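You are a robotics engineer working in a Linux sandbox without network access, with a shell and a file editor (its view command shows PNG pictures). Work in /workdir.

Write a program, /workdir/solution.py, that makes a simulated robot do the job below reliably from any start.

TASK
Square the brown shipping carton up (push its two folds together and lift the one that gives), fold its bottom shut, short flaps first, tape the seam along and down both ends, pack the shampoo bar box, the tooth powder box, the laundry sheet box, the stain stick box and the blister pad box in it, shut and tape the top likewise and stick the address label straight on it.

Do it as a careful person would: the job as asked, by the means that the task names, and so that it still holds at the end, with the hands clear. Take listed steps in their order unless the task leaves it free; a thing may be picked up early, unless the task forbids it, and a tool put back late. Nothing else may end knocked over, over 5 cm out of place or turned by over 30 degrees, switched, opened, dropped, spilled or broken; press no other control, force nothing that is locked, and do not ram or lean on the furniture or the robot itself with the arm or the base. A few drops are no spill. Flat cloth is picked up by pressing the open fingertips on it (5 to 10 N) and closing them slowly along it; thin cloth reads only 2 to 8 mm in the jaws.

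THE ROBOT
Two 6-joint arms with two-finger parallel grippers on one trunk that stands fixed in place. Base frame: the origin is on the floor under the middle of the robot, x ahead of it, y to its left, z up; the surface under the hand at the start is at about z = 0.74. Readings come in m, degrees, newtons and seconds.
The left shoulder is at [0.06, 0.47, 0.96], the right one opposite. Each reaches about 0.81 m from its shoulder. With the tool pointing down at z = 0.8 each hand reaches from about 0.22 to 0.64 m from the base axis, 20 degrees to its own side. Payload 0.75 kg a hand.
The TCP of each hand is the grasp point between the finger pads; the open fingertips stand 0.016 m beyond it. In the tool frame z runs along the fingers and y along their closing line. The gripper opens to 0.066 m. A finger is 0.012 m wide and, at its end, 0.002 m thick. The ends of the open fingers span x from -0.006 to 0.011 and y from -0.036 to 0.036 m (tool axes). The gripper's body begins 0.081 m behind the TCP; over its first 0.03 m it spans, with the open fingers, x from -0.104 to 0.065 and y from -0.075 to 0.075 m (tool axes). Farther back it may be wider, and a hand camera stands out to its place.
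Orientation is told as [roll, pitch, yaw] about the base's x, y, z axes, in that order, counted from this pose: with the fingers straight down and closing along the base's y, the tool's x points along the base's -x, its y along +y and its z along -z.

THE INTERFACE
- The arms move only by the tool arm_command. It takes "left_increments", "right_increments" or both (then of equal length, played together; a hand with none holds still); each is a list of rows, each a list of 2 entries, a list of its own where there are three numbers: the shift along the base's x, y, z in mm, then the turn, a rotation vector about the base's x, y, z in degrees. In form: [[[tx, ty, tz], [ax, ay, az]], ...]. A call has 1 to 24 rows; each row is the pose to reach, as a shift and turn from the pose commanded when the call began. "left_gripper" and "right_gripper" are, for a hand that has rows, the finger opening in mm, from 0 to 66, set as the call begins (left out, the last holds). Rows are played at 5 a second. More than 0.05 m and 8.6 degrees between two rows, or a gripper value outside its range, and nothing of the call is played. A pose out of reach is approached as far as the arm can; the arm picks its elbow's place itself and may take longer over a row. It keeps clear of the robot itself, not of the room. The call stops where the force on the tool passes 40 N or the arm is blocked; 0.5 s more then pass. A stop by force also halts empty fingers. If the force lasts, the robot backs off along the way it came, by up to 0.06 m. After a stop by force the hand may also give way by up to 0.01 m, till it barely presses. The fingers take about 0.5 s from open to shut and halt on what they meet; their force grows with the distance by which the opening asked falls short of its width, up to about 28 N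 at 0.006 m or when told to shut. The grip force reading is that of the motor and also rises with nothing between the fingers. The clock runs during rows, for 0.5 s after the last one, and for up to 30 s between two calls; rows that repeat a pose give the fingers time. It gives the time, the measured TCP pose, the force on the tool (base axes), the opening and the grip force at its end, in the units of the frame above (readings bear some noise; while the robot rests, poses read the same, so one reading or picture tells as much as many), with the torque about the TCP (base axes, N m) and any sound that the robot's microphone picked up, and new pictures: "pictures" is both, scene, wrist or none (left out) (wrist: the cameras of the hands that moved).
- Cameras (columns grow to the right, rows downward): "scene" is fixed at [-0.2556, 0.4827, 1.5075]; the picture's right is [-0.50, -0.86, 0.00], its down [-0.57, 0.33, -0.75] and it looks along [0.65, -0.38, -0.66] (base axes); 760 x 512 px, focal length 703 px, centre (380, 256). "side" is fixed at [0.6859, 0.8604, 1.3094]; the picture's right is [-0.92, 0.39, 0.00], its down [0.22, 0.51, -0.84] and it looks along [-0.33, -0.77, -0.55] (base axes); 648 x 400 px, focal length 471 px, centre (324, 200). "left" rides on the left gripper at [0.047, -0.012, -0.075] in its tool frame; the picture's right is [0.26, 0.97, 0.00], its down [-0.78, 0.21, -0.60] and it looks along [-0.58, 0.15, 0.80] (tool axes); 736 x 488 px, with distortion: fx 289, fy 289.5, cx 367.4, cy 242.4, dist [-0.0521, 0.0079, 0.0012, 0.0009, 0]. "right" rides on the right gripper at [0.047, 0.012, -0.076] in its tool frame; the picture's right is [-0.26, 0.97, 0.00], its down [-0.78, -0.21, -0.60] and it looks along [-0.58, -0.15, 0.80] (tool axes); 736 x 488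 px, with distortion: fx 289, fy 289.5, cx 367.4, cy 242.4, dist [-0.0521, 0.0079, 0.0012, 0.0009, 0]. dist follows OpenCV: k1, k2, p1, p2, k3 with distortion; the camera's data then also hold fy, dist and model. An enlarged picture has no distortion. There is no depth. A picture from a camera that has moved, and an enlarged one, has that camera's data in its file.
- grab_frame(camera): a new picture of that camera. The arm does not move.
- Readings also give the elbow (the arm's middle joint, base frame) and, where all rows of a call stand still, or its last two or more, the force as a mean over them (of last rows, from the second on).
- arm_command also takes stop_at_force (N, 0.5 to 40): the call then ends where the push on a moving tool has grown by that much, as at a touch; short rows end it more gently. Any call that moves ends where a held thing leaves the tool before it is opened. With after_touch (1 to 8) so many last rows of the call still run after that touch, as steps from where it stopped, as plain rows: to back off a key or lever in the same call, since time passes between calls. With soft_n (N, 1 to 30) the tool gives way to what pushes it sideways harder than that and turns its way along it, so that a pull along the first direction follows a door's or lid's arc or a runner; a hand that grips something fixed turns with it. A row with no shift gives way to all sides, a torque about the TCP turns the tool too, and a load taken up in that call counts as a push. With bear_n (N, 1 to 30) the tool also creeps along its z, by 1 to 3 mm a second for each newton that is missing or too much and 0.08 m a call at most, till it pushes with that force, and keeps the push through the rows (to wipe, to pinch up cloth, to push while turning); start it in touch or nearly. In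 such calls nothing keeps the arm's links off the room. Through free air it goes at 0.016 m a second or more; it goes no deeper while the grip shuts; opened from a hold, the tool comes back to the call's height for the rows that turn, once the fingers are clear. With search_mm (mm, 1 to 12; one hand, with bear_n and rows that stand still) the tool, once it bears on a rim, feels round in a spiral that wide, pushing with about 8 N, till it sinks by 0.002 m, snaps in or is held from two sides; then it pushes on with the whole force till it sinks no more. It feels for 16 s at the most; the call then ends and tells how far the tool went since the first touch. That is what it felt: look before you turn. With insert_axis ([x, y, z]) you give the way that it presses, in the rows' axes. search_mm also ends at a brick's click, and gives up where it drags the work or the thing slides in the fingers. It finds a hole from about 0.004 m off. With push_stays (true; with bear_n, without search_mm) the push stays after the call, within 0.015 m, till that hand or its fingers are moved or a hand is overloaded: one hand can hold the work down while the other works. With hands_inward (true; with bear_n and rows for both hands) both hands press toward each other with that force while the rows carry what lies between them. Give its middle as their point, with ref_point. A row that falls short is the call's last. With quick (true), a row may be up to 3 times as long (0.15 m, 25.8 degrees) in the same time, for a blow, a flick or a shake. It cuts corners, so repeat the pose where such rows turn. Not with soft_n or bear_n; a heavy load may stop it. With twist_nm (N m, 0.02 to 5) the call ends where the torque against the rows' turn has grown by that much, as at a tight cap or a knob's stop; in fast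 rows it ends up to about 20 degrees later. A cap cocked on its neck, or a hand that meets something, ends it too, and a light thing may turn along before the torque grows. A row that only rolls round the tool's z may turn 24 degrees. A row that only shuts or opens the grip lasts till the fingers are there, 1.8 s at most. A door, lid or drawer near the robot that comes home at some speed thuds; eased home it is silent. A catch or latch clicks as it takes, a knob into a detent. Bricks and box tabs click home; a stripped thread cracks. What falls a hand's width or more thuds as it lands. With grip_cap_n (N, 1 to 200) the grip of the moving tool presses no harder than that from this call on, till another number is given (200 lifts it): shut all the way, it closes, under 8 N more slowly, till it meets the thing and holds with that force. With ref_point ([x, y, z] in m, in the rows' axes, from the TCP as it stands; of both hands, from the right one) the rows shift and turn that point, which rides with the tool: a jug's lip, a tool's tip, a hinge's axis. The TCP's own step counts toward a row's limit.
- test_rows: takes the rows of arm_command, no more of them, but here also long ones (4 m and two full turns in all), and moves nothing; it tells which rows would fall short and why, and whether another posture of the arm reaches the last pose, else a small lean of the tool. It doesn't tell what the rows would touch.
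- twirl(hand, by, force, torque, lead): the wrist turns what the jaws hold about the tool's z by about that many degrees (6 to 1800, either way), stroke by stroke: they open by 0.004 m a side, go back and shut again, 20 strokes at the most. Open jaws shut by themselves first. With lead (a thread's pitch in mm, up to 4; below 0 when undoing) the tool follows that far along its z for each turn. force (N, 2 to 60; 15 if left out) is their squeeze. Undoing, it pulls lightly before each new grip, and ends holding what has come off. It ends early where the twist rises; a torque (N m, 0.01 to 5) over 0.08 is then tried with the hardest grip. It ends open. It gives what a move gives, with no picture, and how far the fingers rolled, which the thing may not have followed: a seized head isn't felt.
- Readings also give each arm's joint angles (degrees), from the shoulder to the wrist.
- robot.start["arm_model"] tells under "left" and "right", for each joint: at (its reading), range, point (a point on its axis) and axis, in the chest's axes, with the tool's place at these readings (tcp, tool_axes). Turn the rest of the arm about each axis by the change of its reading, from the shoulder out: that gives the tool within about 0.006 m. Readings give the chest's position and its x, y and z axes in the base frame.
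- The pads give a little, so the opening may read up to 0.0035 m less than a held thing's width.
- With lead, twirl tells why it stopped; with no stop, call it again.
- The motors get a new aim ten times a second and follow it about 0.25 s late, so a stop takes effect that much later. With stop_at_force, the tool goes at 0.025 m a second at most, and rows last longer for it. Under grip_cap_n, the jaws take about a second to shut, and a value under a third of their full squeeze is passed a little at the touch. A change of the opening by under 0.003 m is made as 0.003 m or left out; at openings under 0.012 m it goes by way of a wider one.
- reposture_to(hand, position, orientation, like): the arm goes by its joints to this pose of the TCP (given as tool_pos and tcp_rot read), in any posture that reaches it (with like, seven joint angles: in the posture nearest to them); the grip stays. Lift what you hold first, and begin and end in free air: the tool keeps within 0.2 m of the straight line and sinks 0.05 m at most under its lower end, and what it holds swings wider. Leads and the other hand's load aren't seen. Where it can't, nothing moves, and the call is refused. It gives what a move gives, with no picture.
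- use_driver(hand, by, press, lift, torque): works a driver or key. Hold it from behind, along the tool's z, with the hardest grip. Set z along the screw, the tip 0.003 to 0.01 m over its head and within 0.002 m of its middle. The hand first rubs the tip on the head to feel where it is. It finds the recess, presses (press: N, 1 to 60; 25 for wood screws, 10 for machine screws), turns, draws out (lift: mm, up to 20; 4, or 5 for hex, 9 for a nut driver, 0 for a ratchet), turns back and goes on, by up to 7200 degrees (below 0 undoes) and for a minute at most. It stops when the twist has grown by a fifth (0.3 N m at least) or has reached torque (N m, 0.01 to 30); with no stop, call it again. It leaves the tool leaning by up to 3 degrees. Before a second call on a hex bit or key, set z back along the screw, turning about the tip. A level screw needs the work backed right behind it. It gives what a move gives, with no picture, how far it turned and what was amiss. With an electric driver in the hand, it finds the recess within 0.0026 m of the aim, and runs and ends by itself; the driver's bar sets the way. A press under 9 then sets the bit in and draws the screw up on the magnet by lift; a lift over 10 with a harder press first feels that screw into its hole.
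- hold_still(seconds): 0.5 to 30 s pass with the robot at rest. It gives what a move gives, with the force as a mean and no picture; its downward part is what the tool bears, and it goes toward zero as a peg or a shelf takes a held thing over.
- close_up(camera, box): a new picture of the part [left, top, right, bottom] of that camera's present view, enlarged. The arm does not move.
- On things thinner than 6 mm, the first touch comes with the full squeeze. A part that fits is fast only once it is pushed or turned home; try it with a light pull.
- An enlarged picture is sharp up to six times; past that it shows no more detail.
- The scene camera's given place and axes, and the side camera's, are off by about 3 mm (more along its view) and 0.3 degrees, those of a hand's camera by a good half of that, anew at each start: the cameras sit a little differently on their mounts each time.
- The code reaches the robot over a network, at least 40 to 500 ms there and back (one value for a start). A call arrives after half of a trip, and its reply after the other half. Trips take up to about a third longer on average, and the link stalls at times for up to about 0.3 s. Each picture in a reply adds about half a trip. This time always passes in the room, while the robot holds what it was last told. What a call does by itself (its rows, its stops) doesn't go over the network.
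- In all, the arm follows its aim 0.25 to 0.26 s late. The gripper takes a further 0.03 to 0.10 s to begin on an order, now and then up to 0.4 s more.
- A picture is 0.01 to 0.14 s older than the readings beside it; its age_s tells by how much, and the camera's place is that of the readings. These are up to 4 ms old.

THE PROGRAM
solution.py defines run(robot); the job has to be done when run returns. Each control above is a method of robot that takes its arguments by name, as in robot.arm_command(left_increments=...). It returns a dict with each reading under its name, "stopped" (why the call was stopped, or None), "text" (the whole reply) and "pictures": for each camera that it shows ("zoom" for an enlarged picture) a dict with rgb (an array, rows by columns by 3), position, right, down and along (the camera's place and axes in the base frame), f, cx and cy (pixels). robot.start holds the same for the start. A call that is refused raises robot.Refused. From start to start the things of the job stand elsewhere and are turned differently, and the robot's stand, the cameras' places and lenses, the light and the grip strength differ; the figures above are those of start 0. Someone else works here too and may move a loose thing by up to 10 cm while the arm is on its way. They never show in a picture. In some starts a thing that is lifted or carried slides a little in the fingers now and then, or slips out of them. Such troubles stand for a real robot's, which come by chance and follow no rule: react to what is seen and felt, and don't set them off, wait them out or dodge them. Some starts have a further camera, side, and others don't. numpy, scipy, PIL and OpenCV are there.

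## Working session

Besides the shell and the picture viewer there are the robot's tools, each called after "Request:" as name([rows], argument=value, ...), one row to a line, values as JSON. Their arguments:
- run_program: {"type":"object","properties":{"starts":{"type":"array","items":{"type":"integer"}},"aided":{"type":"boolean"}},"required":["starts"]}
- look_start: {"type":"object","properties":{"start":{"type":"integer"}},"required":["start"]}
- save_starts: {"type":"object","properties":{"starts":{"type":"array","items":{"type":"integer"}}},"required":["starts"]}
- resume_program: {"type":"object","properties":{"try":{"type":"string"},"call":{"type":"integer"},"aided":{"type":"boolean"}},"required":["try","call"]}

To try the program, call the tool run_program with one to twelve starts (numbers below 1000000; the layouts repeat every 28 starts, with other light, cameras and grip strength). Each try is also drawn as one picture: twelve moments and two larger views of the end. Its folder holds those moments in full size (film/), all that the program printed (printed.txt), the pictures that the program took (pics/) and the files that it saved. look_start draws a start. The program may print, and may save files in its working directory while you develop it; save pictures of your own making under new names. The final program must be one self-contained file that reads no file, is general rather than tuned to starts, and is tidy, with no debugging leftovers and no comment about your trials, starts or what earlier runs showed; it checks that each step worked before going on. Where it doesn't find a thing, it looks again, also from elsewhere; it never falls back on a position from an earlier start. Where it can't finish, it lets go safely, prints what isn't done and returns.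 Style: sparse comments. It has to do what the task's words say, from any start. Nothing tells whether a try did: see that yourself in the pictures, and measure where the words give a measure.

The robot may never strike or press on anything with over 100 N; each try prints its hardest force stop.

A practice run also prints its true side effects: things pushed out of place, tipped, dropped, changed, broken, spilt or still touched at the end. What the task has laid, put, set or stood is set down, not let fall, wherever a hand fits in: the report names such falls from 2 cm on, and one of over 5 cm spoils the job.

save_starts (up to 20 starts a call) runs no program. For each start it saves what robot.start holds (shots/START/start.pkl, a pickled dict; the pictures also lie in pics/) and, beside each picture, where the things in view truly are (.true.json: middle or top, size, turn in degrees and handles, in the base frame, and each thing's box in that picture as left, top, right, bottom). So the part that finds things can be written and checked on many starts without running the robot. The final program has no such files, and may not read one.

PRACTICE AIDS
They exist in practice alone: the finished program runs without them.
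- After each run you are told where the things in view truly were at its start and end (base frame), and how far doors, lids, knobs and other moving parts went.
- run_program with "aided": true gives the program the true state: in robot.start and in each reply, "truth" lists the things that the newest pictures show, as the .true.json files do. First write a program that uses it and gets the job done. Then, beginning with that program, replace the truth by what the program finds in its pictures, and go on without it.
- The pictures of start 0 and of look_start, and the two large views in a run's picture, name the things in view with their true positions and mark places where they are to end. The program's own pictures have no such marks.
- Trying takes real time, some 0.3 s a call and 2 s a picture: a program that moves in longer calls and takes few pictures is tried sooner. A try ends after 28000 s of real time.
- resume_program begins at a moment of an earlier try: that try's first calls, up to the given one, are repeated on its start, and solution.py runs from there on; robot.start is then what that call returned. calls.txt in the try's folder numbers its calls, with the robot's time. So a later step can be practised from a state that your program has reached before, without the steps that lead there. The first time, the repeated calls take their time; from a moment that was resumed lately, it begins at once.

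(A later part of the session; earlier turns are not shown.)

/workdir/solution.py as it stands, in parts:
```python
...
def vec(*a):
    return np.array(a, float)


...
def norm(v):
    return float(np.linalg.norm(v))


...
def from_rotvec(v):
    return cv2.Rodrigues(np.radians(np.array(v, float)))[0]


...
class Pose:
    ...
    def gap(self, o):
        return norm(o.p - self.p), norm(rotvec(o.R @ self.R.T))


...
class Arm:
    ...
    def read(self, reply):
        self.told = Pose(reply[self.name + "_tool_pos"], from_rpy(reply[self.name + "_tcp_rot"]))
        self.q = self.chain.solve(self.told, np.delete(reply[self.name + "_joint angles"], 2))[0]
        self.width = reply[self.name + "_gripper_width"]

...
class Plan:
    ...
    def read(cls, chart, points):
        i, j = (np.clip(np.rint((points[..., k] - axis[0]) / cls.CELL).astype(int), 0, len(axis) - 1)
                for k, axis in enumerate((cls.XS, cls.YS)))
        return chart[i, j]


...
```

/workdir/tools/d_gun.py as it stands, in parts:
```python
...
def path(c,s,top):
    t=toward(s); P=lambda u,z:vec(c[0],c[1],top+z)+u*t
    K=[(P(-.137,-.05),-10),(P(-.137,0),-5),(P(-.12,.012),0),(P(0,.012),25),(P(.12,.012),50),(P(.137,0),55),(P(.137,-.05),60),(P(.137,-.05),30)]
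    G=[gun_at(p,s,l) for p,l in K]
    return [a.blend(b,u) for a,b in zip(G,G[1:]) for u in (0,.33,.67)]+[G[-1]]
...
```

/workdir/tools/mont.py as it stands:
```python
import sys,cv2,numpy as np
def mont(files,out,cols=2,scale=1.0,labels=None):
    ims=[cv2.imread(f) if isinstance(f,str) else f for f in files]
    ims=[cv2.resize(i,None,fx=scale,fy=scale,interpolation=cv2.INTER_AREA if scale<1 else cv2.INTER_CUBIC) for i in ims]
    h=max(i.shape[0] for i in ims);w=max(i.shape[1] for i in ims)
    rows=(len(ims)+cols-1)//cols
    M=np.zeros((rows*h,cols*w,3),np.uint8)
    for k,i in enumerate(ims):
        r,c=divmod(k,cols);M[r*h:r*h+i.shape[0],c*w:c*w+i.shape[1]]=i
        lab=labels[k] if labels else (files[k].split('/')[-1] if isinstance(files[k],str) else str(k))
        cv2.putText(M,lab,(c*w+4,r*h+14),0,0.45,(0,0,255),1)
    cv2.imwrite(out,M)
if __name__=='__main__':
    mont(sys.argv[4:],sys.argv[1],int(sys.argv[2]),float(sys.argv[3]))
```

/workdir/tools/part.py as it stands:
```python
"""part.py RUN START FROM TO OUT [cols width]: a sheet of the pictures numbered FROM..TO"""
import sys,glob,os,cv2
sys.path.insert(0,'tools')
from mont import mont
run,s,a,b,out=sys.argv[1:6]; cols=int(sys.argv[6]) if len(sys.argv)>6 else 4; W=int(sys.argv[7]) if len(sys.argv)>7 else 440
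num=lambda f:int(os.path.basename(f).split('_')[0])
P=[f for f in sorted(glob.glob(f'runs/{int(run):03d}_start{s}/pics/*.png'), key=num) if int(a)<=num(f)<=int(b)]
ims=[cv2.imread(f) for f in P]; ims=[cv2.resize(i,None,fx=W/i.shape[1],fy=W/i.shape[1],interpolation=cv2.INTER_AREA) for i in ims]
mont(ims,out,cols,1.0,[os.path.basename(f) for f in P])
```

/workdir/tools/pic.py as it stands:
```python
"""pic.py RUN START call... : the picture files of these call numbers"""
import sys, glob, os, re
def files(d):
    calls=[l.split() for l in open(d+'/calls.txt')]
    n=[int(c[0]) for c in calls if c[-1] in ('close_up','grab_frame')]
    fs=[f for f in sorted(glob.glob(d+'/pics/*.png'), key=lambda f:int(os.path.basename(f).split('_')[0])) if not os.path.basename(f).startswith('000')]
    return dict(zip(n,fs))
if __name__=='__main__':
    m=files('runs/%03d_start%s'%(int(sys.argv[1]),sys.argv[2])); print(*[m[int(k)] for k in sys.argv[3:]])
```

View /workdir/view/p1.png

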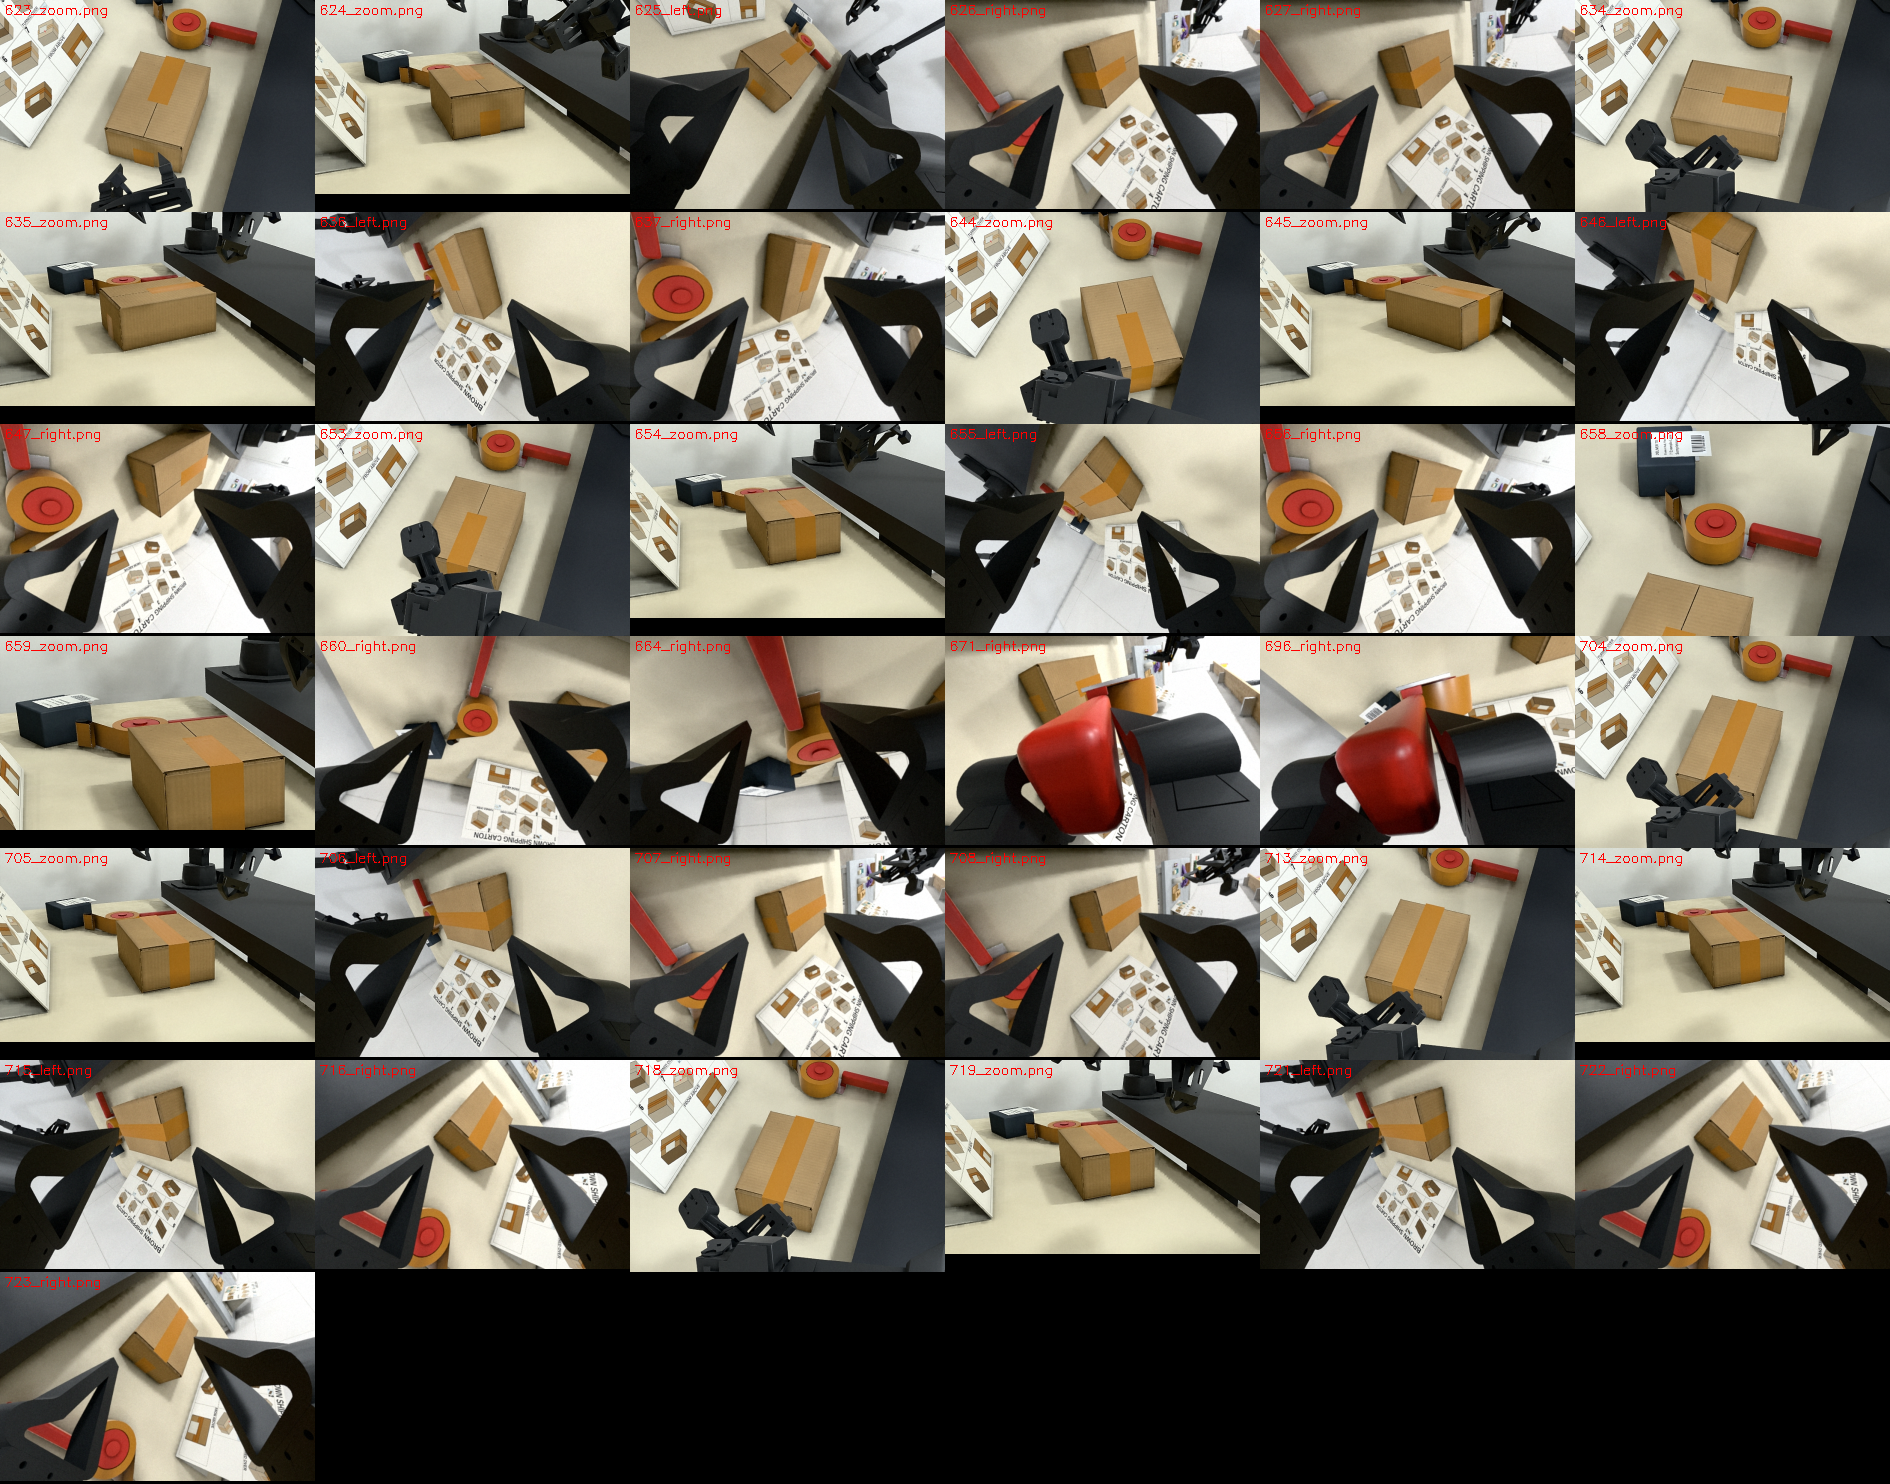

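View /workdir/view/p2.png

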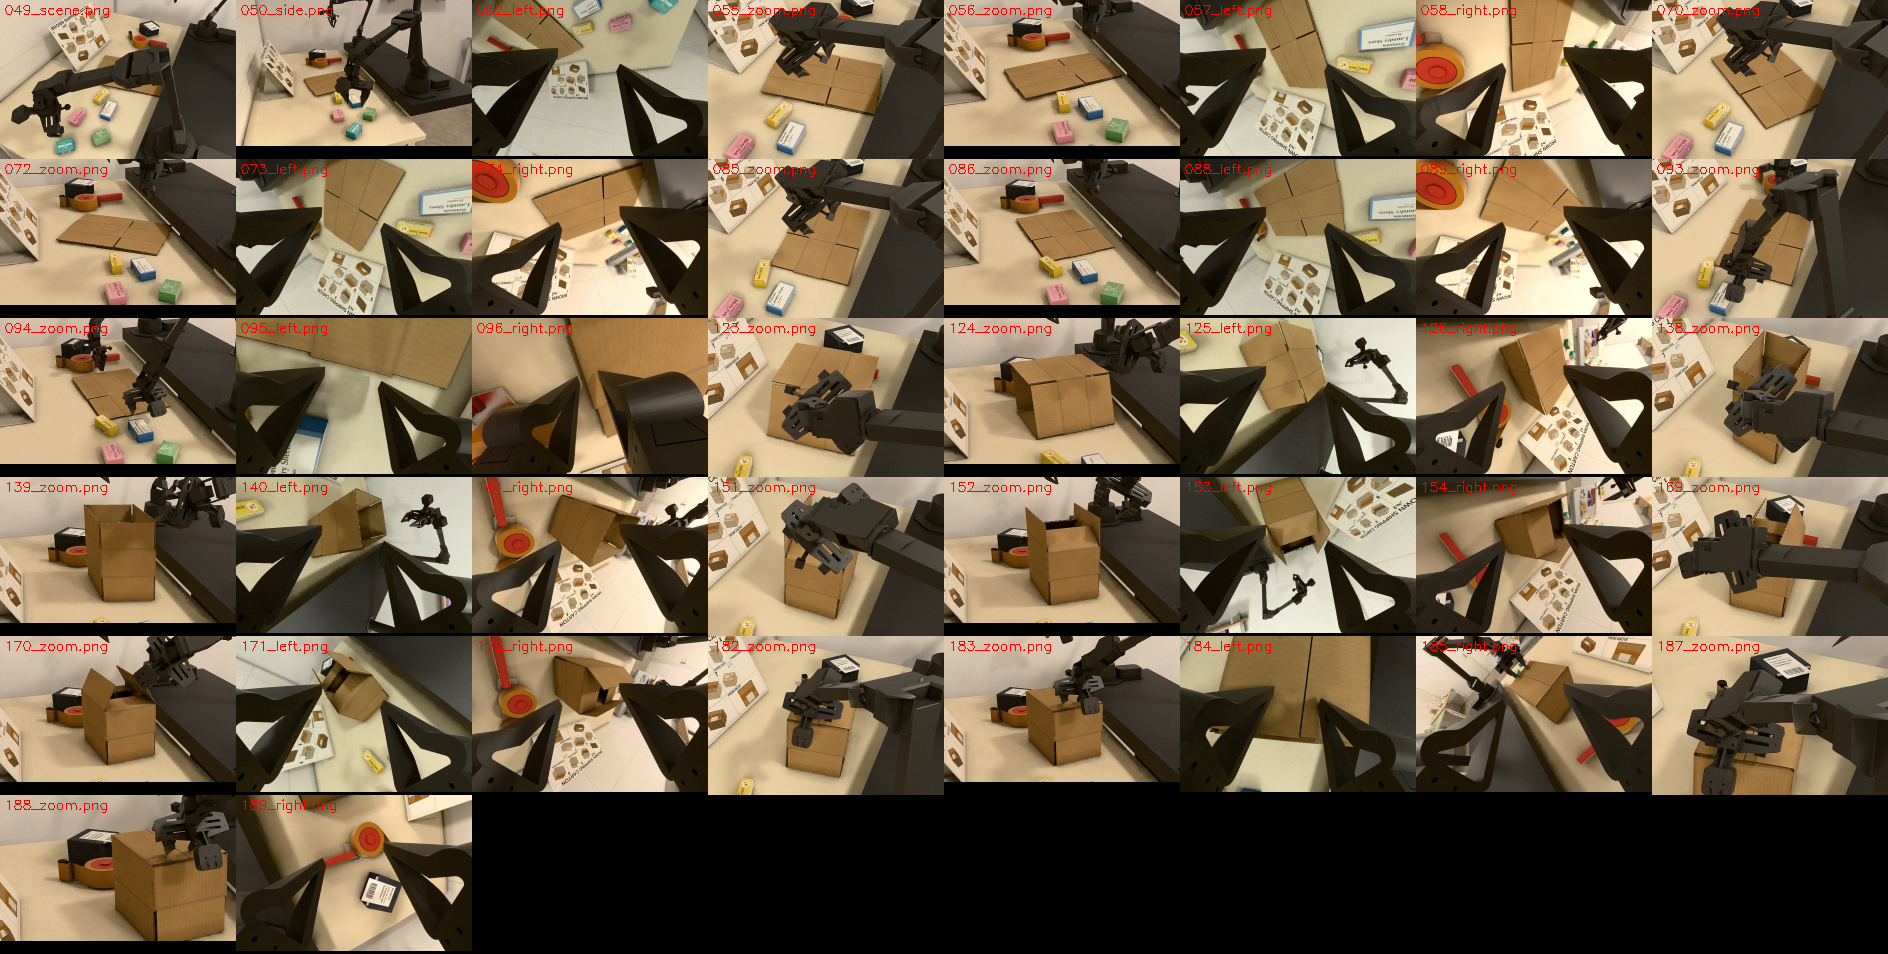

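```bash
cd /workdir && sed -n 216,325p solution.py; sed -n 425,540p solution.py; sed -n 1653,1670p solution.py; sed -n 1926,2001p solution.py
```

```text
class Arm:
    """Turns true tool poses into commands that make up for sag, joint friction and encoder offsets."""

    FRICTION = vec(0.15, 0.22, 0.33, 0.22, 0.18, 0.14)
    LOADED_FRICTION = vec(0, 0.08, 0.02, 0, 0, 0)
    SAG = vec(0.85, 0.15, 0.14, 0.62, 0.35, 1.0)
    FLEX = vec(0, 0.03, 0.1, 0.5, 0.1, 0)

    def __init__(self, name, start):
        self.name = name
        self.chain = Chain(start["arm_model"][name], np.array(start["chest position"], float))
        self.foot = Block(self.chain.shoulder - 0.07 * Z, (0.2, 0.16, 0.12))
        self.offset, self.drift, self.bias, self.way = np.zeros((4, 6))
        self.push, self.point = vec(0, 0, 0), vec(0, 0, 0.016)
        self.empty()
        self.read(start)
        self.resume()

    def read(self, reply):
        self.told = Pose(reply[self.name + "_tool_pos"], from_rpy(reply[self.name + "_tcp_rot"]))
        self.q = self.chain.solve(self.told, np.delete(reply[self.name + "_joint angles"], 2))[0]
        self.width = reply[self.name + "_gripper_width"]

    def empty(self):
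        self.cargo, self.load, self.held = None, [], []

    def strain(self, q):
        return self.chain.torques(q, self.load + [(-self.push, self.point)])

    def true_joints(self, q):
        return q + self.offset + self.FLEX * self.strain(q)

    @property
    def pose(self):
        return self.chain.forward(self.true_joints(self.q))

    def let_be(self):
        """Take the place where the tool stands as its goal."""
        self.goal, self.aim = self.pose, self.q.copy()

    def resume(self):
        """Start anew from the command that holds the arm where it is."""
        self.let_be()
        self.sent, self.unsure = self.chain.forward(self.q - self.SAG * self.strain(self.q) - self.drift), True

    def make_sure(self):
        """That command is known only to within the joints' friction. The first free move shows the rest."""
        if self.unsure:
            meant = self.chain.forward(self.aim)
            self.sent, self.unsure = Pose(self.sent.p + self.told.p - meant.p, self.told.R @ meant.R.T @ self.sent.R), False

    def command(self, pose):
        q = self.chain.solve(pose, self.aim + self.offset)[0] - self.offset
        weight = self.strain(q)
        q -= self.FLEX * weight
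        step = q - self.aim
        self.way = np.clip(self.way + step / 0.04, -1, 1)
        self.bias *= np.exp(-np.abs(step).max() / 40)
        self.goal, self.aim = pose, q
        band = self.FRICTION + self.LOADED_FRICTION * np.abs(weight)
        low, high = self.chain.range.T
        return self.chain.forward(np.clip(q - self.SAG * weight + band * self.way - self.drift - self.bias, low + 1, high - 1))

    def learn(self):
        """Put what the free arm is off by down to the model."""
        off = np.clip(self.q - self.aim, -1, 1)
        self.drift, self.bias = np.clip(self.drift + 0.35 * off, -1, 1), np.clip(self.bias + 0.65 * off, -1, 1)
        self.aim = self.q.copy()

    def ease(self, poses):
        """The least margin of these poses to the joints' limits and to a straight wrist (degrees)."""
        return min(min(margin, q[4] - 6) for q, margin in map(self.chain.solve, poses))

    def drawn_in(self, pose, margin=4):
        """The pose, brought toward the shoulder as far as it takes to reach it."""
        way = unit((self.chain.shoulder - pose.p) * (1, 1, 0))
        return next((p for p in (pose.moved(d * way) for d in np.arange(0, 0.2, 0.01))
                     if self.chain.solve(p)[1] > margin), pose)

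    def in_sight(self):
        """The corners of each finger and of what they hold, as the hand's camera has them before it."""
        shape = ((0.009, 0.006, 0.019), (0.014, 0.016, -0.01), (0.03, 0.029, -0.048))
        finger = np.array([(0.002 + sx * x, self.width / 2 + dy, z) for sx in (-1, 1) for x, y, z in shape
                           for dy in (-0.003, y)])
        return [finger, finger * (1, -1, 1), *[Block(b.pose, b.size + 0.01).corners() for b in self.held]]

    def room(self, pose, jaws, blocks):
        """How far the hand, its load and the forearm stay from the blocks (m), and the joints from their limits (degrees)."""
        q, margin = self.chain.solve(pose)
        if margin < 0:
            return 0, margin
        joints = self.chain.links(q)[0]
        points = np.vstack([np.linspace(joints[4], joints[2], 6),
                            pose @ np.vstack([BODY, fingers(jaws), *[b.corners() for b in self.held]])])
        gaps = np.min([b.distance(points) for b in [*blocks, PLATFORM, self.foot]], 0)
        return min(gaps[:6].min() - 0.04, gaps[6:].min(), points[6:6 + len(BODY), 2].min() - TABLE), min(margin, q[4] - 6)

    @property
    def tip(self):
        return self.pose @ self.point

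    @property
    def lag(self):
        return self.goal.p - self.pose.p


BARE, WHITE, BROWN, ORANGE, RED, YELLOW, GREEN, TEAL, BLUE, PINK, DARK, UNSEEN = range(12)
TABLE_COLOUR = vec(204, 188, 157)


class Machine:
    """Moves both arms."""

    def __init__(self, robot):
        self.robot = robot
        self.arms = {name: Arm(name, robot.start) for name in HANDS}
        self.left, self.right = self.arms.values()
        self.stopped, self.rips = None, 0

    def obstacles(self):
        return []

    def touch_with(self, left, right=None):
        self.left.point, self.right.point = vec(*left), vec(*(right or left))

    def move(self, left=None, right=None, speed=0.15, turn=37.0, grip=None, push=None, rest=0, may_stop=False, **options):
        """Take the hands along their poses, leg by leg in step (m/s, degrees/s). By hand: grip in mm, push in N at the end."""
        grip = dict(grip or {})
        push = {name: (self.arms[name].push, np.zeros(3) + force) for name, force in (push or {}).items()}
        paths = {name: [] for name in [*grip, *push]}
        paths.update({name: [p] if isinstance(p, Pose) else list(p) for name, p in zip(HANDS, (left, right)) if p is not None})
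        legs = max(1, *map(len, paths.values()))
        for name, path in paths.items():
            path.insert(0, self.arms[name].goal)
            path += [path[-1]] * (legs + 1 - len(path))
        gaps = np.array([[path[k].gap(path[k + 1]) for k in range(legs)] for path in paths.values()])
        marks = np.r_[0, np.cumsum((gaps / (0.2 * vec(speed, turn))).max((0, 2)) + 1e-6)]
        marks *= max([1] + [norm(b - a) / 3 / marks[-1] for a, b in push.values()])
        tail = min(0.25 * marks[-1], 0.3) if marks[-1] > 0.5 else 0
        times = np.linspace(0, marks[-1] - tail, int(np.ceil(marks[-1] - tail - 1e-3)) + 1)[1:].tolist()
        times += [marks[-1]] * (rest + (tail > 0 or not times))
        arms = [self.arms[name] for name in paths]
        rows = [[arm.sent for arm in arms]]
        for time in times:
            s = np.interp(time, marks, np.arange(legs + 1))
            k = min(int(s), legs - 1)
            for name, (old, new) in push.items():
                self.arms[name].push = old + (new - old) * time / marks[-1]
            last, row = rows[-1], [arm.command(paths[arm.name][k].blend(paths[arm.name][k + 1], s - k)) for arm in arms]
            parts = int(max((a.gap(b) / vec(0.048, 8.4)).max() for a, b in zip(last, row))) + 1
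            rows += [[a.blend(b, (n + 1) / parts) for a, b in zip(last, row)] for n in range(parts)]
        for first in range(1, len(rows), 24):
            call = dict(options)
            for arm, poses in zip(arms, zip(*rows[first:first + 24])):
                call[arm.name + "_increments"] = [[(1000 * (p.p - arm.sent.p)).tolist(), rotvec(p.R @ arm.sent.R.T).tolist()]
                                                  for p in poses]
                arm.sent = poses[-1]
                if arm.name in grip:
                    call[arm.name + "_gripper"] = float(grip.pop(arm.name))
            reply = self.robot.arm_command(**call)
            self.stopped = reply.get("stopped") or ("out of reach" if "out of reach" in reply["text"] else None)
            self.rips += "rip" in str(reply.get("heard"))
            for arm in self.arms.values():
                arm.read(reply)
                if self.stopped:
                    arm.push = vec(0, 0, 0)
                    arm.resume()
            if self.stopped and may_stop:
                return False
            if self.stopped:
                raise Trouble(f"the arms were stopped: {self.stopped}")
        return True

    def both(self, pairs, **options):
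        """Move both hands at the card. It may slip off a finger on the way."""
        for _ in range(2):
            if self.move(*zip(*pairs), may_stop=True, **options):
                return
            if "left the tool" not in self.stopped:
                raise Trouble(f"the arms were stopped: {self.stopped}")
            pairs = pairs[-1:]
        self.move(*zip(*pairs), **options)

    def settle(self, *arms, within=0.0008, tries=1):
        """Bring free hands exactly to their goals."""
        for _ in range(tries):
            off = [arm for arm in arms if norm(arm.lag) > within]
            for arm in off:
                if norm(arm.lag) > 0.018:
                    raise Trouble(f"something is in the {arm.name} hand's way")
                arm.learn()
            if off:
                self.move(**{arm.name: arm.goal for arm in off})

    def feel(self, *arms, first=0.006, reach=0.02, step=0.003):
        """Step the hands down until each is held up."""
        free = {arm: (arm.goal, arm.tip[2]) for arm in arms}
        for far in np.arange(first, reach + step / 2, step):
            self.move(**{arm.name: pose.moved(-far * Z) for arm, (pose, _) in free.items()}, speed=0.025)
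            free = {arm: start for arm, start in free.items() if far - (start[1] - arm.tip[2]) < 0.0025}
            if not free:
                return True
        return False

    def route(self, arm, goal):
        """The way by the joints to a pose or to joint angles, arched over what is in the way."""
        here = arm.chain.solve(arm.goal, arm.aim + arm.offset)[0]
        there = arm.chain.solve(goal)[0] if isinstance(goal, Pose) else goal
        steps, blocks, arches = np.linspace(0, 1, 25), self.obstacles(), []
        path = [arm.chain.forward(here + s * (there - here)) for s in steps]
        path = [p.moved(max(0, min(path[0].p[2], path[-1].p[2]) - p.p[2]) * Z) for p in path]
        need = min(0.025, *(arm.room(p, arm.width, blocks)[0] - 0.002 for p in (path[0], path[-1])))
        for height in np.arange(0, 0.2, 0.04):
            arch = [p.moved(height * min(1, 5 * s, 5 - 5 * s) * Z) for p, s in zip(path, steps)]
            arches.append((min(arm.room(p, arm.width, blocks)[0] for p in arch[1:-1]) - 0.02 * height, arch))
            if arches[-1][0] + 0.02 * height >= need:
                break
        return max(arches, key=lambda a: a[0])[1][1:]

    def swing(self, left=None, right=None, **options):
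        paths = {name: self.route(self.arms[name], goal) for name, goal in zip(HANDS, (left, right)) if goal is not None}
        self.move(**paths, **{"speed": 0.2, **options})
        for name in paths:
            self.arms[name].make_sure()


    def hold_seam(self):
        self.left.point = vec(-0.0025, 0, 0.016)
        self.swing(astride_seam(self.carton, -0.08, 0.05), grip={"left": 56})
        self.move(astride_seam(self.carton, -0.08), speed=0.06)
        self.move(push={"left": -20 * Z})

    def leave_seam(self):
        self.move(push={"left": 0})
        self.move(self.left.goal.moved(0.08 * Z))


ROLLER = vec(0.1415, -0.0505, 0)
PINCH = vec(-0.072, -0.019, -0.002)
NOSE = vec(0.153, -0.05, -0.029)
TIPS = vec(0, 0, 0.014)
SEAM = np.arange(0.01, 0.12, 0.02)


def round_corners(pose, corner, dip, out=0.0, up=0.0):
    """Each hand's jaws astride one of two opposite upright edges."""
    way = pose.R @ unit(np.sign(corner))
    return [tip_at(pose @ (side * corner) + side * (out - 0.011) * way + (HALF_LONG - 0.018 + up) * Z,
                   aim(toward(-50 * side, dip), -side * np.cross(Z, way))) for side in (1, -1)]


class Turning(Taping):
    def shove(self, turn=0.0):
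        """Bring the carton to the work place, caught by two opposite edges, and turn it half round if `turn` is -180."""
        goal = self.place.yaw + turn
        for _ in range(6):
            start = self.carton.pose
            todo, shift = wrap(goal - start.yaw + 100) - 100, (self.place.p - start.p) * (1, 1, 0)
            if abs(todo) < 7 and norm(shift) < 0.025:
                self.carton = self.carton.but(pose=start.turned(Z, -turn), upper=np.roll(self.carton.upper, 2 * bool(turn)))
                return
            todo += np.clip(todo / 2, -5, 5)
            corners = grid((-1, 1), (-1, 1), [0]) * (LONG / 2 + CARD, SHORT / 2 + CARD, 0)
            bearings = np.array([heading(start.R @ c) for c in corners])
            turns = np.clip(bearings + todo, 35, 150) - bearings
            k = np.argmin(np.abs(turns - todo) + 1e3 * (np.abs(bearings - 95) > 62) + 0.01 * np.abs(bearings - 90))
            pose = lambda s: start.turned(Z, s * turns[k]).moved(s * shift)
            ways = lambda dip: zip(*[round_corners(pose(s), corners[k], dip, 0.012, 0.04) for s in (0, 1)])
            reached = lambda dip: all(arm.ease(way) > 3 for arm, way in zip(self.arms.values(), ways(dip)))
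            dip = next(filter(reached, (77, 73, 69, 65)), 61)
            at = lambda s, **where: round_corners(pose(s), corners[k], dip, **where)
            self.touch_with((0.0025, 0, 0.016))
            self.swing(*at(0, out=0.012, up=0.05), grip=each(56))
            self.both([at(0, out=0.012), at(0)], speed=0.06)
            self.carton = self.carton.but(pose=pose(0.5))
            self.both([at(s) for s in np.linspace(0, 1, 9)[1:]], speed=0.08)
            self.both([at(1, out=0.012), at(1, out=0.012, up=0.05)], speed=0.1)
            self.see_carton(self.carton.but(pose=pose(0.95)))
        raise Trouble("the carton can't be turned")

    def roll_over(self, end, result, spot, dip):
        """Squeeze the carton's ends and roll it on by a quarter turn. Fingertips grip only when nearly square to the card."""
        carton, start = self.carton, self.carton.pose

        def at(pose, out=0.0, up=0.0):
            half = LONG / 2 + CARD + out
            grips = [tip_at(vec(side * half, 0.049, spot), hand(90 + 90 * side, dip, 180)) for side in (-1, 1)]
            return [(pose @ grip).moved(up * Z) for grip in grips]

        aloft = lambda s: carton.but(pose=start.blend(end, s)).resting().pose.moved(0.022 * Z)
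        squeeze = lambda pose, force: {"left": force * pose.R[:, 0], "right": -force * pose.R[:, 0]}
        self.touch_with((0.0025, 0, 0.016))
        self.swing(*at(start, 0.025, 0.03), grip=each(42))
        self.move(*at(start, 0.015))
        self.settle(self.left, self.right)
        self.move(*at(start), speed=0.03)
        self.move(push=squeeze(start, 8))
        self.carton = result
        self.both([at(aloft(0))], speed=0.04)
        self.both([at(aloft(s)) for s in np.linspace(0, 1, 10)[1:]], speed=0.08, turn=30, push=squeeze(end, 8))
        self.both([at(end)], speed=0.03)
        self.move(push=each(0))
        self.both([at(end, 0.018), at(end, 0.025, 0.03)], speed=0.08)
        self.see_carton()

    def lay_over(self):
        if self.carton.standing:
            lying = self.carton.but(pose=self.place.moved(-0.03 * X).turned(-Y, 90)).resting()
            self.roll_over(lying.pose, lying, 0.028, 6)

    def set_upright(self):
        if not self.carton.standing:
            self.place = level(max(0.38, self.edge.p[0] + 0.07), max(0.02, self.place.p[1]), TABLE, -90)
            upright = Carton(self.place, lower=SHUT).resting()
            self.roll_over(upright.pose.turned(-Y, 180), upright, -0.058, -11)


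LABEL_SPOT = level(0, -0.04, TOP, 180)
```

```bash
cd /workdir && python tools/part.py 88 594065 765 770 view/p1.png 3 640; grep -n "push" solution.py | cut -c1-170; ls src; cat final.sh
```

```text
229:        self.push, self.point = vec(0, 0, 0), vec(0, 0, 0.016)
243:        return self.chain.torques(q, self.load + [(-self.push, self.point)])
440:    def move(self, left=None, right=None, speed=0.15, turn=37.0, grip=None, push=None, rest=0, may_stop=False, **options):
441:        """Take the hands along their poses, leg by leg in step (m/s, degrees/s). By hand: grip in mm, push in N at the end."""
443:        push = {name: (self.arms[name].push, np.zeros(3) + force) for name, force in (push or {}).items()}
444:        paths = {name: [] for name in [*grip, *push]}
452:        marks *= max([1] + [norm(b - a) / 3 / marks[-1] for a, b in push.values()])
461:            for name, (old, new) in push.items():
462:                self.arms[name].push = old + (new - old) * time / marks[-1]
480:                    arm.push = vec(0, 0, 0)
1318:        self.move(**{arm.name: pose}, push={arm.name: -6 * Z}, speed=0.03)
1320:        self.move(**{arm.name: arm.goal.moved(0.08 * Z - 0.02 * way)}, push={arm.name: 0})
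1343:            if self.flat:  # The lower finger goes ahead of the box and must not push the flat carton off the table.
1366:# The left hand's dip, the right fingertip's rise and the push, taken in turn till the carton opens.
1444:        self.move(*at(0), push=pulls)
1446:        self.move(push=each(0))
1471:            self.move(push=folds.squeeze(7, 2))
1475:            self.move(right=folds.hook(10), speed=0.04, push=folds.squeeze(force, 2))
1477:                self.move(folds.stop(0, 0.0005), [folds.hook(21), folds.hook(31)], speed=0.05, push=folds.squeeze(6.5, 1))
1482:            self.move(right=[folds.hook(15), folds.hook(2, 0, 0.002)], speed=0.06, push=folds.squeeze(2, 0))
1483:            self.move(push=each(0))
1492:        self.move(push=folds.squeeze(5, 0))
1504:        self.move(folds.stop(0, lifted(first)), push={"left": 6.5 * e})
1509:                      speed=0.07, push={"left": force * e, "right": -force * diagonal})
1511:        self.move(push={"right": -2 * e})
1516:        self.move(left.goal.moved(0.003 * Z - 0.02 * e), speed=0.04, push={"left": 0})
1520:        self.move(right=[bent(t, (over - t) / 500) for t in np.linspace(over, 95, 7)[1:]], speed=0.06, push={"right": 0})
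1621:        self.move(*at(22, 0.066, -0.004), push=each(-14 * Z), speed=0.03)
1627:        self.both([at(80, 0.066, up + 0.004)], grip=each(66), push=each(0))
1644:        self.move(push={"left": -20 * Z})
1657:        self.move(push={"left": -20 * Z})
1660:        self.move(push={"left": 0})
1778:        self.move(right=press, push={"right": -10 * Z}, speed=0.03)
1780:        self.move(right=arm.goal.moved(0.07 * Z), push={"right": 0})
1873:        self.move(right=at(-0.01), speed=0.04, push={"right": -5 * Z})
1880:        self.move(right=at(0.112, 0, 0.04), push={"right": 0}, speed=0.06)
1883:        """Roll along the wall from height to height. The flatter the gun, the less the push levers the jaws open."""
1894:            self.move(right=at(out, h), push={"right": -7 * way}, speed=0.04)
1896:        self.move(right=at(0.04, heights[-1]), push={"right": 0}, speed=0.05)
1907:        bare = np.ones(7, bool) if self.left.push.any() else self.see_tape()
1910:        if not self.left.push.any():
1978:        self.move(push=squeeze(start, 8))
1981:        self.both([at(aloft(s)) for s in np.linspace(0, 1, 10)[1:]], speed=0.08, turn=30, push=squeeze(end, 8))
1983:        self.move(push=each(0))
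2144:        self.move(push={"left": -5 * Z})
2152:        if not self.left.push.any():
2155:            self.move(self.left.goal.moved(0.015 * Z), push={"left": 0})
2157:            self.move(on_label(spot, along), push={"left": -6 * Z}, speed=0.04)
2158:        self.move(self.left.goal.moved(0.08 * Z), push={"left": 0})
2189:        self.move(push=each(0), rest=2, may_stop=True)
a_base.py
b_arm.py
c_cam.py
d_robot.py
e_fit.py
f_things.py
f_things2.py
g_calib.py
h_watch.py
i_boxes.py
j_square.py
k_fold.py
l_tape.py
m_turn.py
n_pack.py
o_job.py
#!/bin/bash
cd /workdir; python3 - <<'PY'
import glob
open('solution.py', 'w').write('\n\n\n'.join(open(f).read().strip('\n') for f in sorted(glob.glob('src/*.py'))) + '\n')
PY
python3 -m py_compile solution.py; wc -l solution.py
```

View /workdir/view/p1.png

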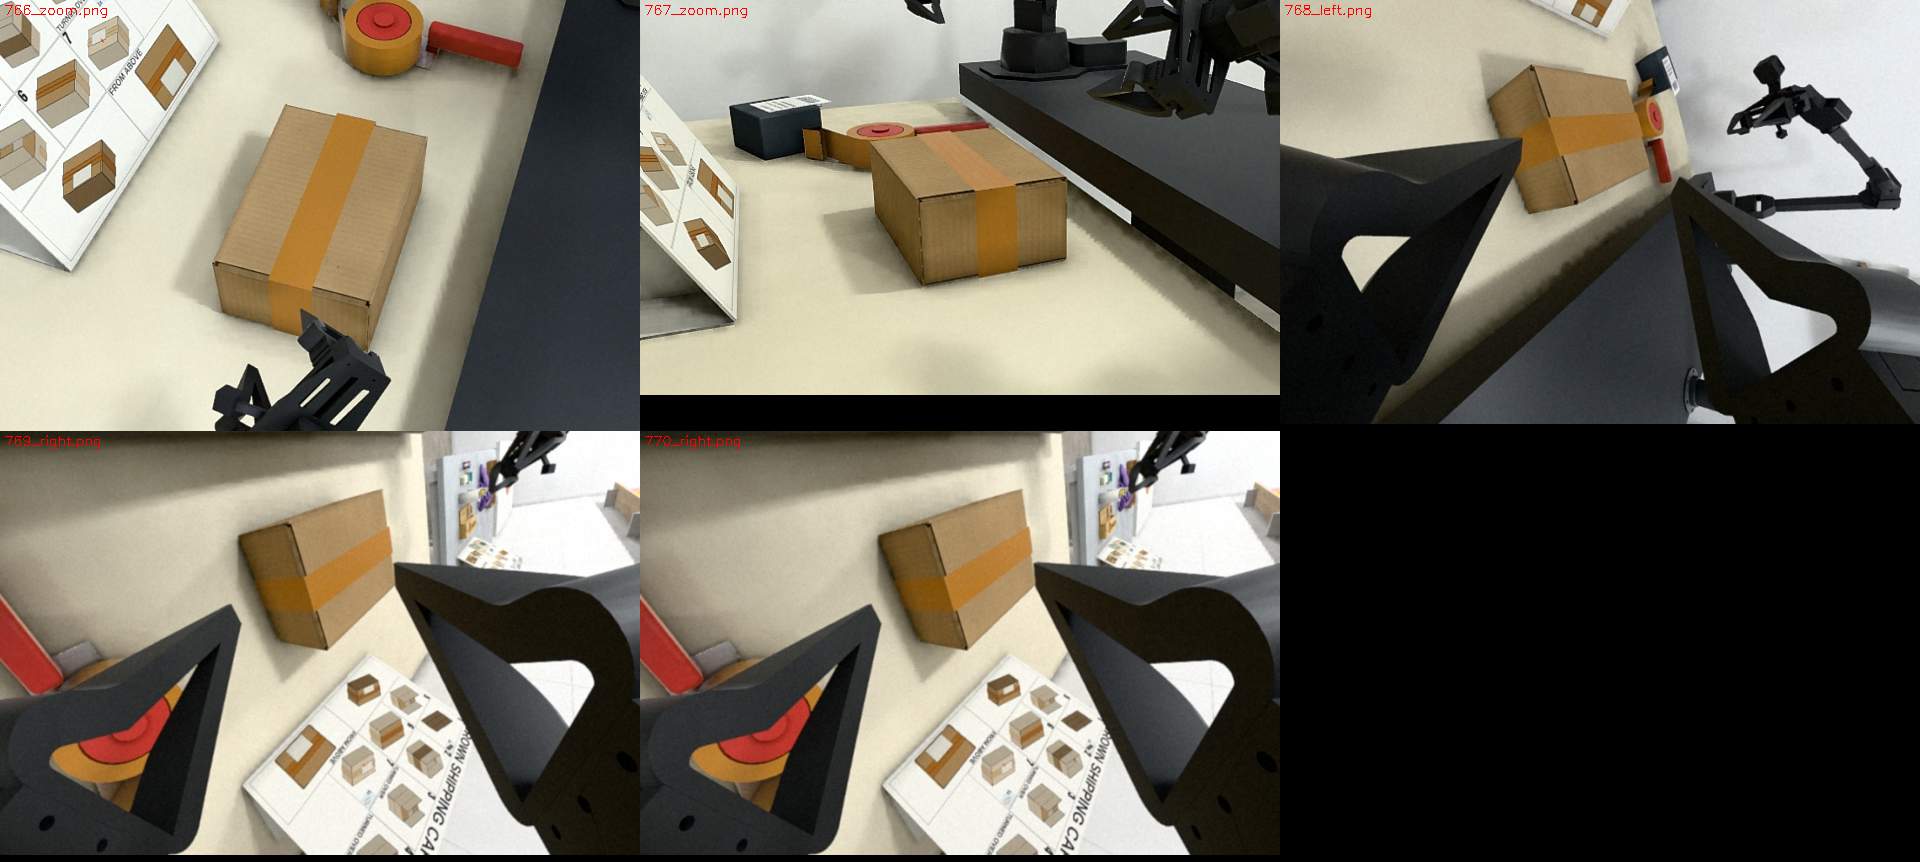

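```bash
cd /workdir && python - <<'E'
import numpy as np, importlib.util
spec=importlib.util.spec_from_file_location('s','solution.py');s=importlib.util.module_from_spec(spec);spec.loader.exec_module(s)
rng=np.random.default_rng(0);old_bad=new_bad=0;N=20000
for _ in range(N):
    g=s.Pose(rng.normal(size=3),s.from_rotvec(rng.normal(size=3)*60)@s.from_rotvec(rng.normal(size=3)*60)@s.from_rotvec(rng.normal(size=3)*60))
    gaps=np.array([[g.gap(g)]])
    marks=np.r_[0,np.cumsum((gaps/(0.2*s.vec(0.15,37))).max((0,2))+1e-6)]
    old,new=-20*s.Z,np.zeros(3)
    marks*=max([1,s.norm(new-old)/3/marks[-1]])
    t=marks[-1]
    old_bad+=(old+(new-old)*t/marks[-1]).any(); new_bad+=(old+(new-old)*(t/marks[-1])).any()
print('residue, as it is:',old_bad/N,' with the quotient first:',new_bad/N)
for t in np.nextafter(20/3,[0,9]).tolist()+[20/3]: print(repr(t),-20+20*t/t)
E
sed -n 86,93p solution.py; sed -n 2129,2162p solution.py
python - <<'E'
import sys; sys.path.insert(0,'/workdir/tools')
from pic import files
d='/workdir/runs/088_start813687'
m=files(d); k=[c for c,f in m.items() if f.endswith('/448_left.png')][0]
L=open(d+'/calls.txt').read().splitlines()
for l in L[k-2:k+9]: print(l, m.get(int(l.split()[0]),'').split('/')[-1])
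k=[c for c,f in m.items() if f.endswith('/468_left.png')][0]
print()
for l in L[k-2:k+9]: print(l, m.get(int(l.split()[0]),'').split('/')[-1])
E
```

```text
residue, as it is: 0.0  with the quotient first: 0.0
6.666666666666666 0.0
6.666666666666668 3.552713678800501e-15
6.666666666666667 0.0
        return Pose(c + R @ (self.p - c), R @ self.R)

    def blend(self, o, s):
        return Pose(self.p + s * (o.p - self.p), from_rotvec(s * rotvec(o.R @ self.R.T)) @ self.R)

    def gap(self, o):
        return norm(o.p - self.p), norm(rotvec(o.R @ self.R.T))

    def is_labelled(self):
        return share_of(self.look(self.carton.pose.p), LABEL.at(self.carton.pose @ LABEL_SPOT), WHITE, BARE) > 0.5

    def lay_label(self):
        """Lay the label beside the tape, far end first, and hold that end down while the fingers leave the other."""
        if not self.right.cargo:
            if self.label_turn is not None and self.is_labelled():
                return
            self.take_label(self.carton.pose @ LABEL_SPOT)
        spot, target = self.line_up_label()
        at = lambda back, up, dip: target @ by_label(self.label_turn, dip, back, up)
        self.touch_with((-0.0025, 0, 0.016), (0.0025, 0, 0.016))
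        self.swing(on_label(spot, 0.1, 0.07), grip={"left": 50})
        self.move(right=[at(-0.018, 0.052, 20), at(-0.012, 0.04, 21), at(-0.005, 0.025, 23), at(0, 0.008, 25)], speed=0.03)
        self.move([on_label(spot, 0.045, 0.03), on_label(spot, 0.045)], speed=0.06)
        self.move(push={"left": -5 * Z})
        self.right.empty()
        self.move(right=at(0, 0.013, 25), grip={"right": 12}, rest=2)
        self.move(right=at(0.025, 0.013, 25), speed=0.02)
        self.move(right=[at(0.07, 0.03, 25), at(0.1, 0.12, 25)], speed=0.06)

    def press_label(self):
        spot = self.carton.pose @ LABEL_SPOT
        if not self.left.push.any():
            self.swing(on_label(spot, 0.045, 0.02), grip={"left": 50})
        for along, jaws in ((0.015, 50), (-0.015, 50), (-0.045, 50), (-0.045, 0), (-0.015, 0), (0.015, 0), (0.045, 0)):
            self.move(self.left.goal.moved(0.015 * Z), push={"left": 0})
            self.move(on_label(spot, along, 0.015), grip={"left": jaws})
            self.move(on_label(spot, along), push={"left": -6 * Z}, speed=0.04)
        self.move(self.left.goal.moved(0.08 * Z), push={"left": 0})
        self.see_carton()
        if not self.is_labelled():
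            raise Trouble("the label is not on the carton")

404 638.2 s arm_command 
405 638.4 s grab_frame 448_left.png
406 640.1 s arm_command 
407 643.4 s arm_command 
408 646.1 s arm_command 
409 647.4 s arm_command 
410 648.6 s arm_command 
411 651.5 s arm_command 
412 655.5 s arm_command 
413 655.6 s close_up 456_zoom.png
414 655.8 s close_up 457_zoom.png

424 674.3 s arm_command 
425 674.4 s grab_frame 468_left.png
426 676.2 s arm_command 
427 679.5 s arm_command 
428 680.7 s arm_command 
429 682.5 s arm_command 
430 688.0 s arm_command 
431 689.5 s arm_command 
432 689.6 s close_up 475_zoom.png
433 689.9 s close_up 476_zoom.png
434 690.1 s grab_frame 477_left.png
```

```bash
cd /workdir && sed -n 1613,1652p solution.py; python - <<'E'
import numpy as np
rng=np.random.default_rng(0)
def ramp(old,new,length,fixed):
    marks=np.r_[0,np.cumsum([length+1e-6])]
    marks*=max([1,np.linalg.norm(new-old)/3/marks[-1]])
    t=marks[-1]
    return old+(new-old)*(t/marks[-1]) if fixed else old+(new-old)*t/marks[-1]
Z=np.array([0,0,1.])
for fixed in (False,True):
    bad=0;N=20000
    for _ in range(N):
        p=np.zeros(3)
        for new,length in ((-14*Z,rng.uniform(3,9)),(0*Z,rng.uniform(0,9)),(-20*Z,0),(0*Z,0)):
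            p=ramp(p,new,length,fixed)
        bad+=p.any()
    print('fixed' if fixed else 'as it is',bad/N)
E
```

```text
    def break_long(self):
        """Hold the short flaps down and bend the long flaps in over their edges."""
        carton = self.carton
        at = partial(across_corners, carton)
        self.touch_with((0.0025, 0.033, 0.016), (0.0025, -0.033, 0.016))
        self.swing(*at(10, 0.066, 0.1), grip=each(66))
        self.settle(self.left, self.right, within=0.002)
        self.both([at(10, 0.066, 0.04), at(10, 0.066, 0.01)], speed=0.08)
        self.move(*at(22, 0.066, -0.004), push=each(-14 * Z), speed=0.03)
        up = vec(self.left.tip[2], self.right.tip[2]) - carton.pose.p[2] - HALF_SHORT
        for rolls in ((22, 35, 50), (60, 72), (84, 96)):
            self.both([at(roll, 0.066, up) for roll in rolls], turn=25)
        for jaws in (56, 46):
            self.both([at(96, jaws / 1000, up)], grip=each(jaws), rest=4)
        self.both([at(80, 0.066, up + 0.004)], grip=each(66), push=each(0))
        self.both([at(70, 0.066, up + 0.008, 0.1), at(70, 0.066, up + 0.02, 0.14), at(70, 0.066, 0.06, 0.175)], speed=0.08)
        self.see_carton(carton.but(upper=LONG_IN), flaps=(15, 8, 15, 8))
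        if self.carton.upper[[FRONT, BACK]].min() < 20:
            raise Trouble("a long flap is caught behind the short ones")

    def shut_long(self):
        """Push the long flaps down. The left hand stays on the seam."""
        carton = self.carton
        at = partial(on_long_flaps, carton)
        self.touch_with((0.0025, 0, 0.016))
        self.swing(*at(32, out=0.018, up=0.05), grip=each(0))
        self.move(*at(32, out=0.018), speed=0.1)
        self.both([at(angle) for angle in (32, 45, 60, 78, 93)], speed=0.05)
        self.left.point = vec(-0.0025, 0, 0.016)
        way = [astride_seam(carton, along, up) for along, up in ((-0.04, 0.006), (-0.08, 0.006), (-0.08, 0))]
        self.move(way, grip={"left": 50}, speed=0.05)
        self.move(push={"left": -20 * Z})
        self.move(right=self.right.goal.moved(0.08 * Z + 0.04 * carton.pose.R[:, 0]))
        if self.left.tip[2] > carton.pose.p[2] + TOP + 0.01:
            raise Trouble("the long flaps don't go down")
        self.carton = carton.but(corner=90, upper=SHUT)
        eye = carton.pose.p + (-0.06, -0.28, 0.21)
        self.swing(right=self.facing(self.right, eye, carton.pose.p), grip={"right": 66}, rest=1)
        self.glance()

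as it is 0.0
fixed 0.0
```

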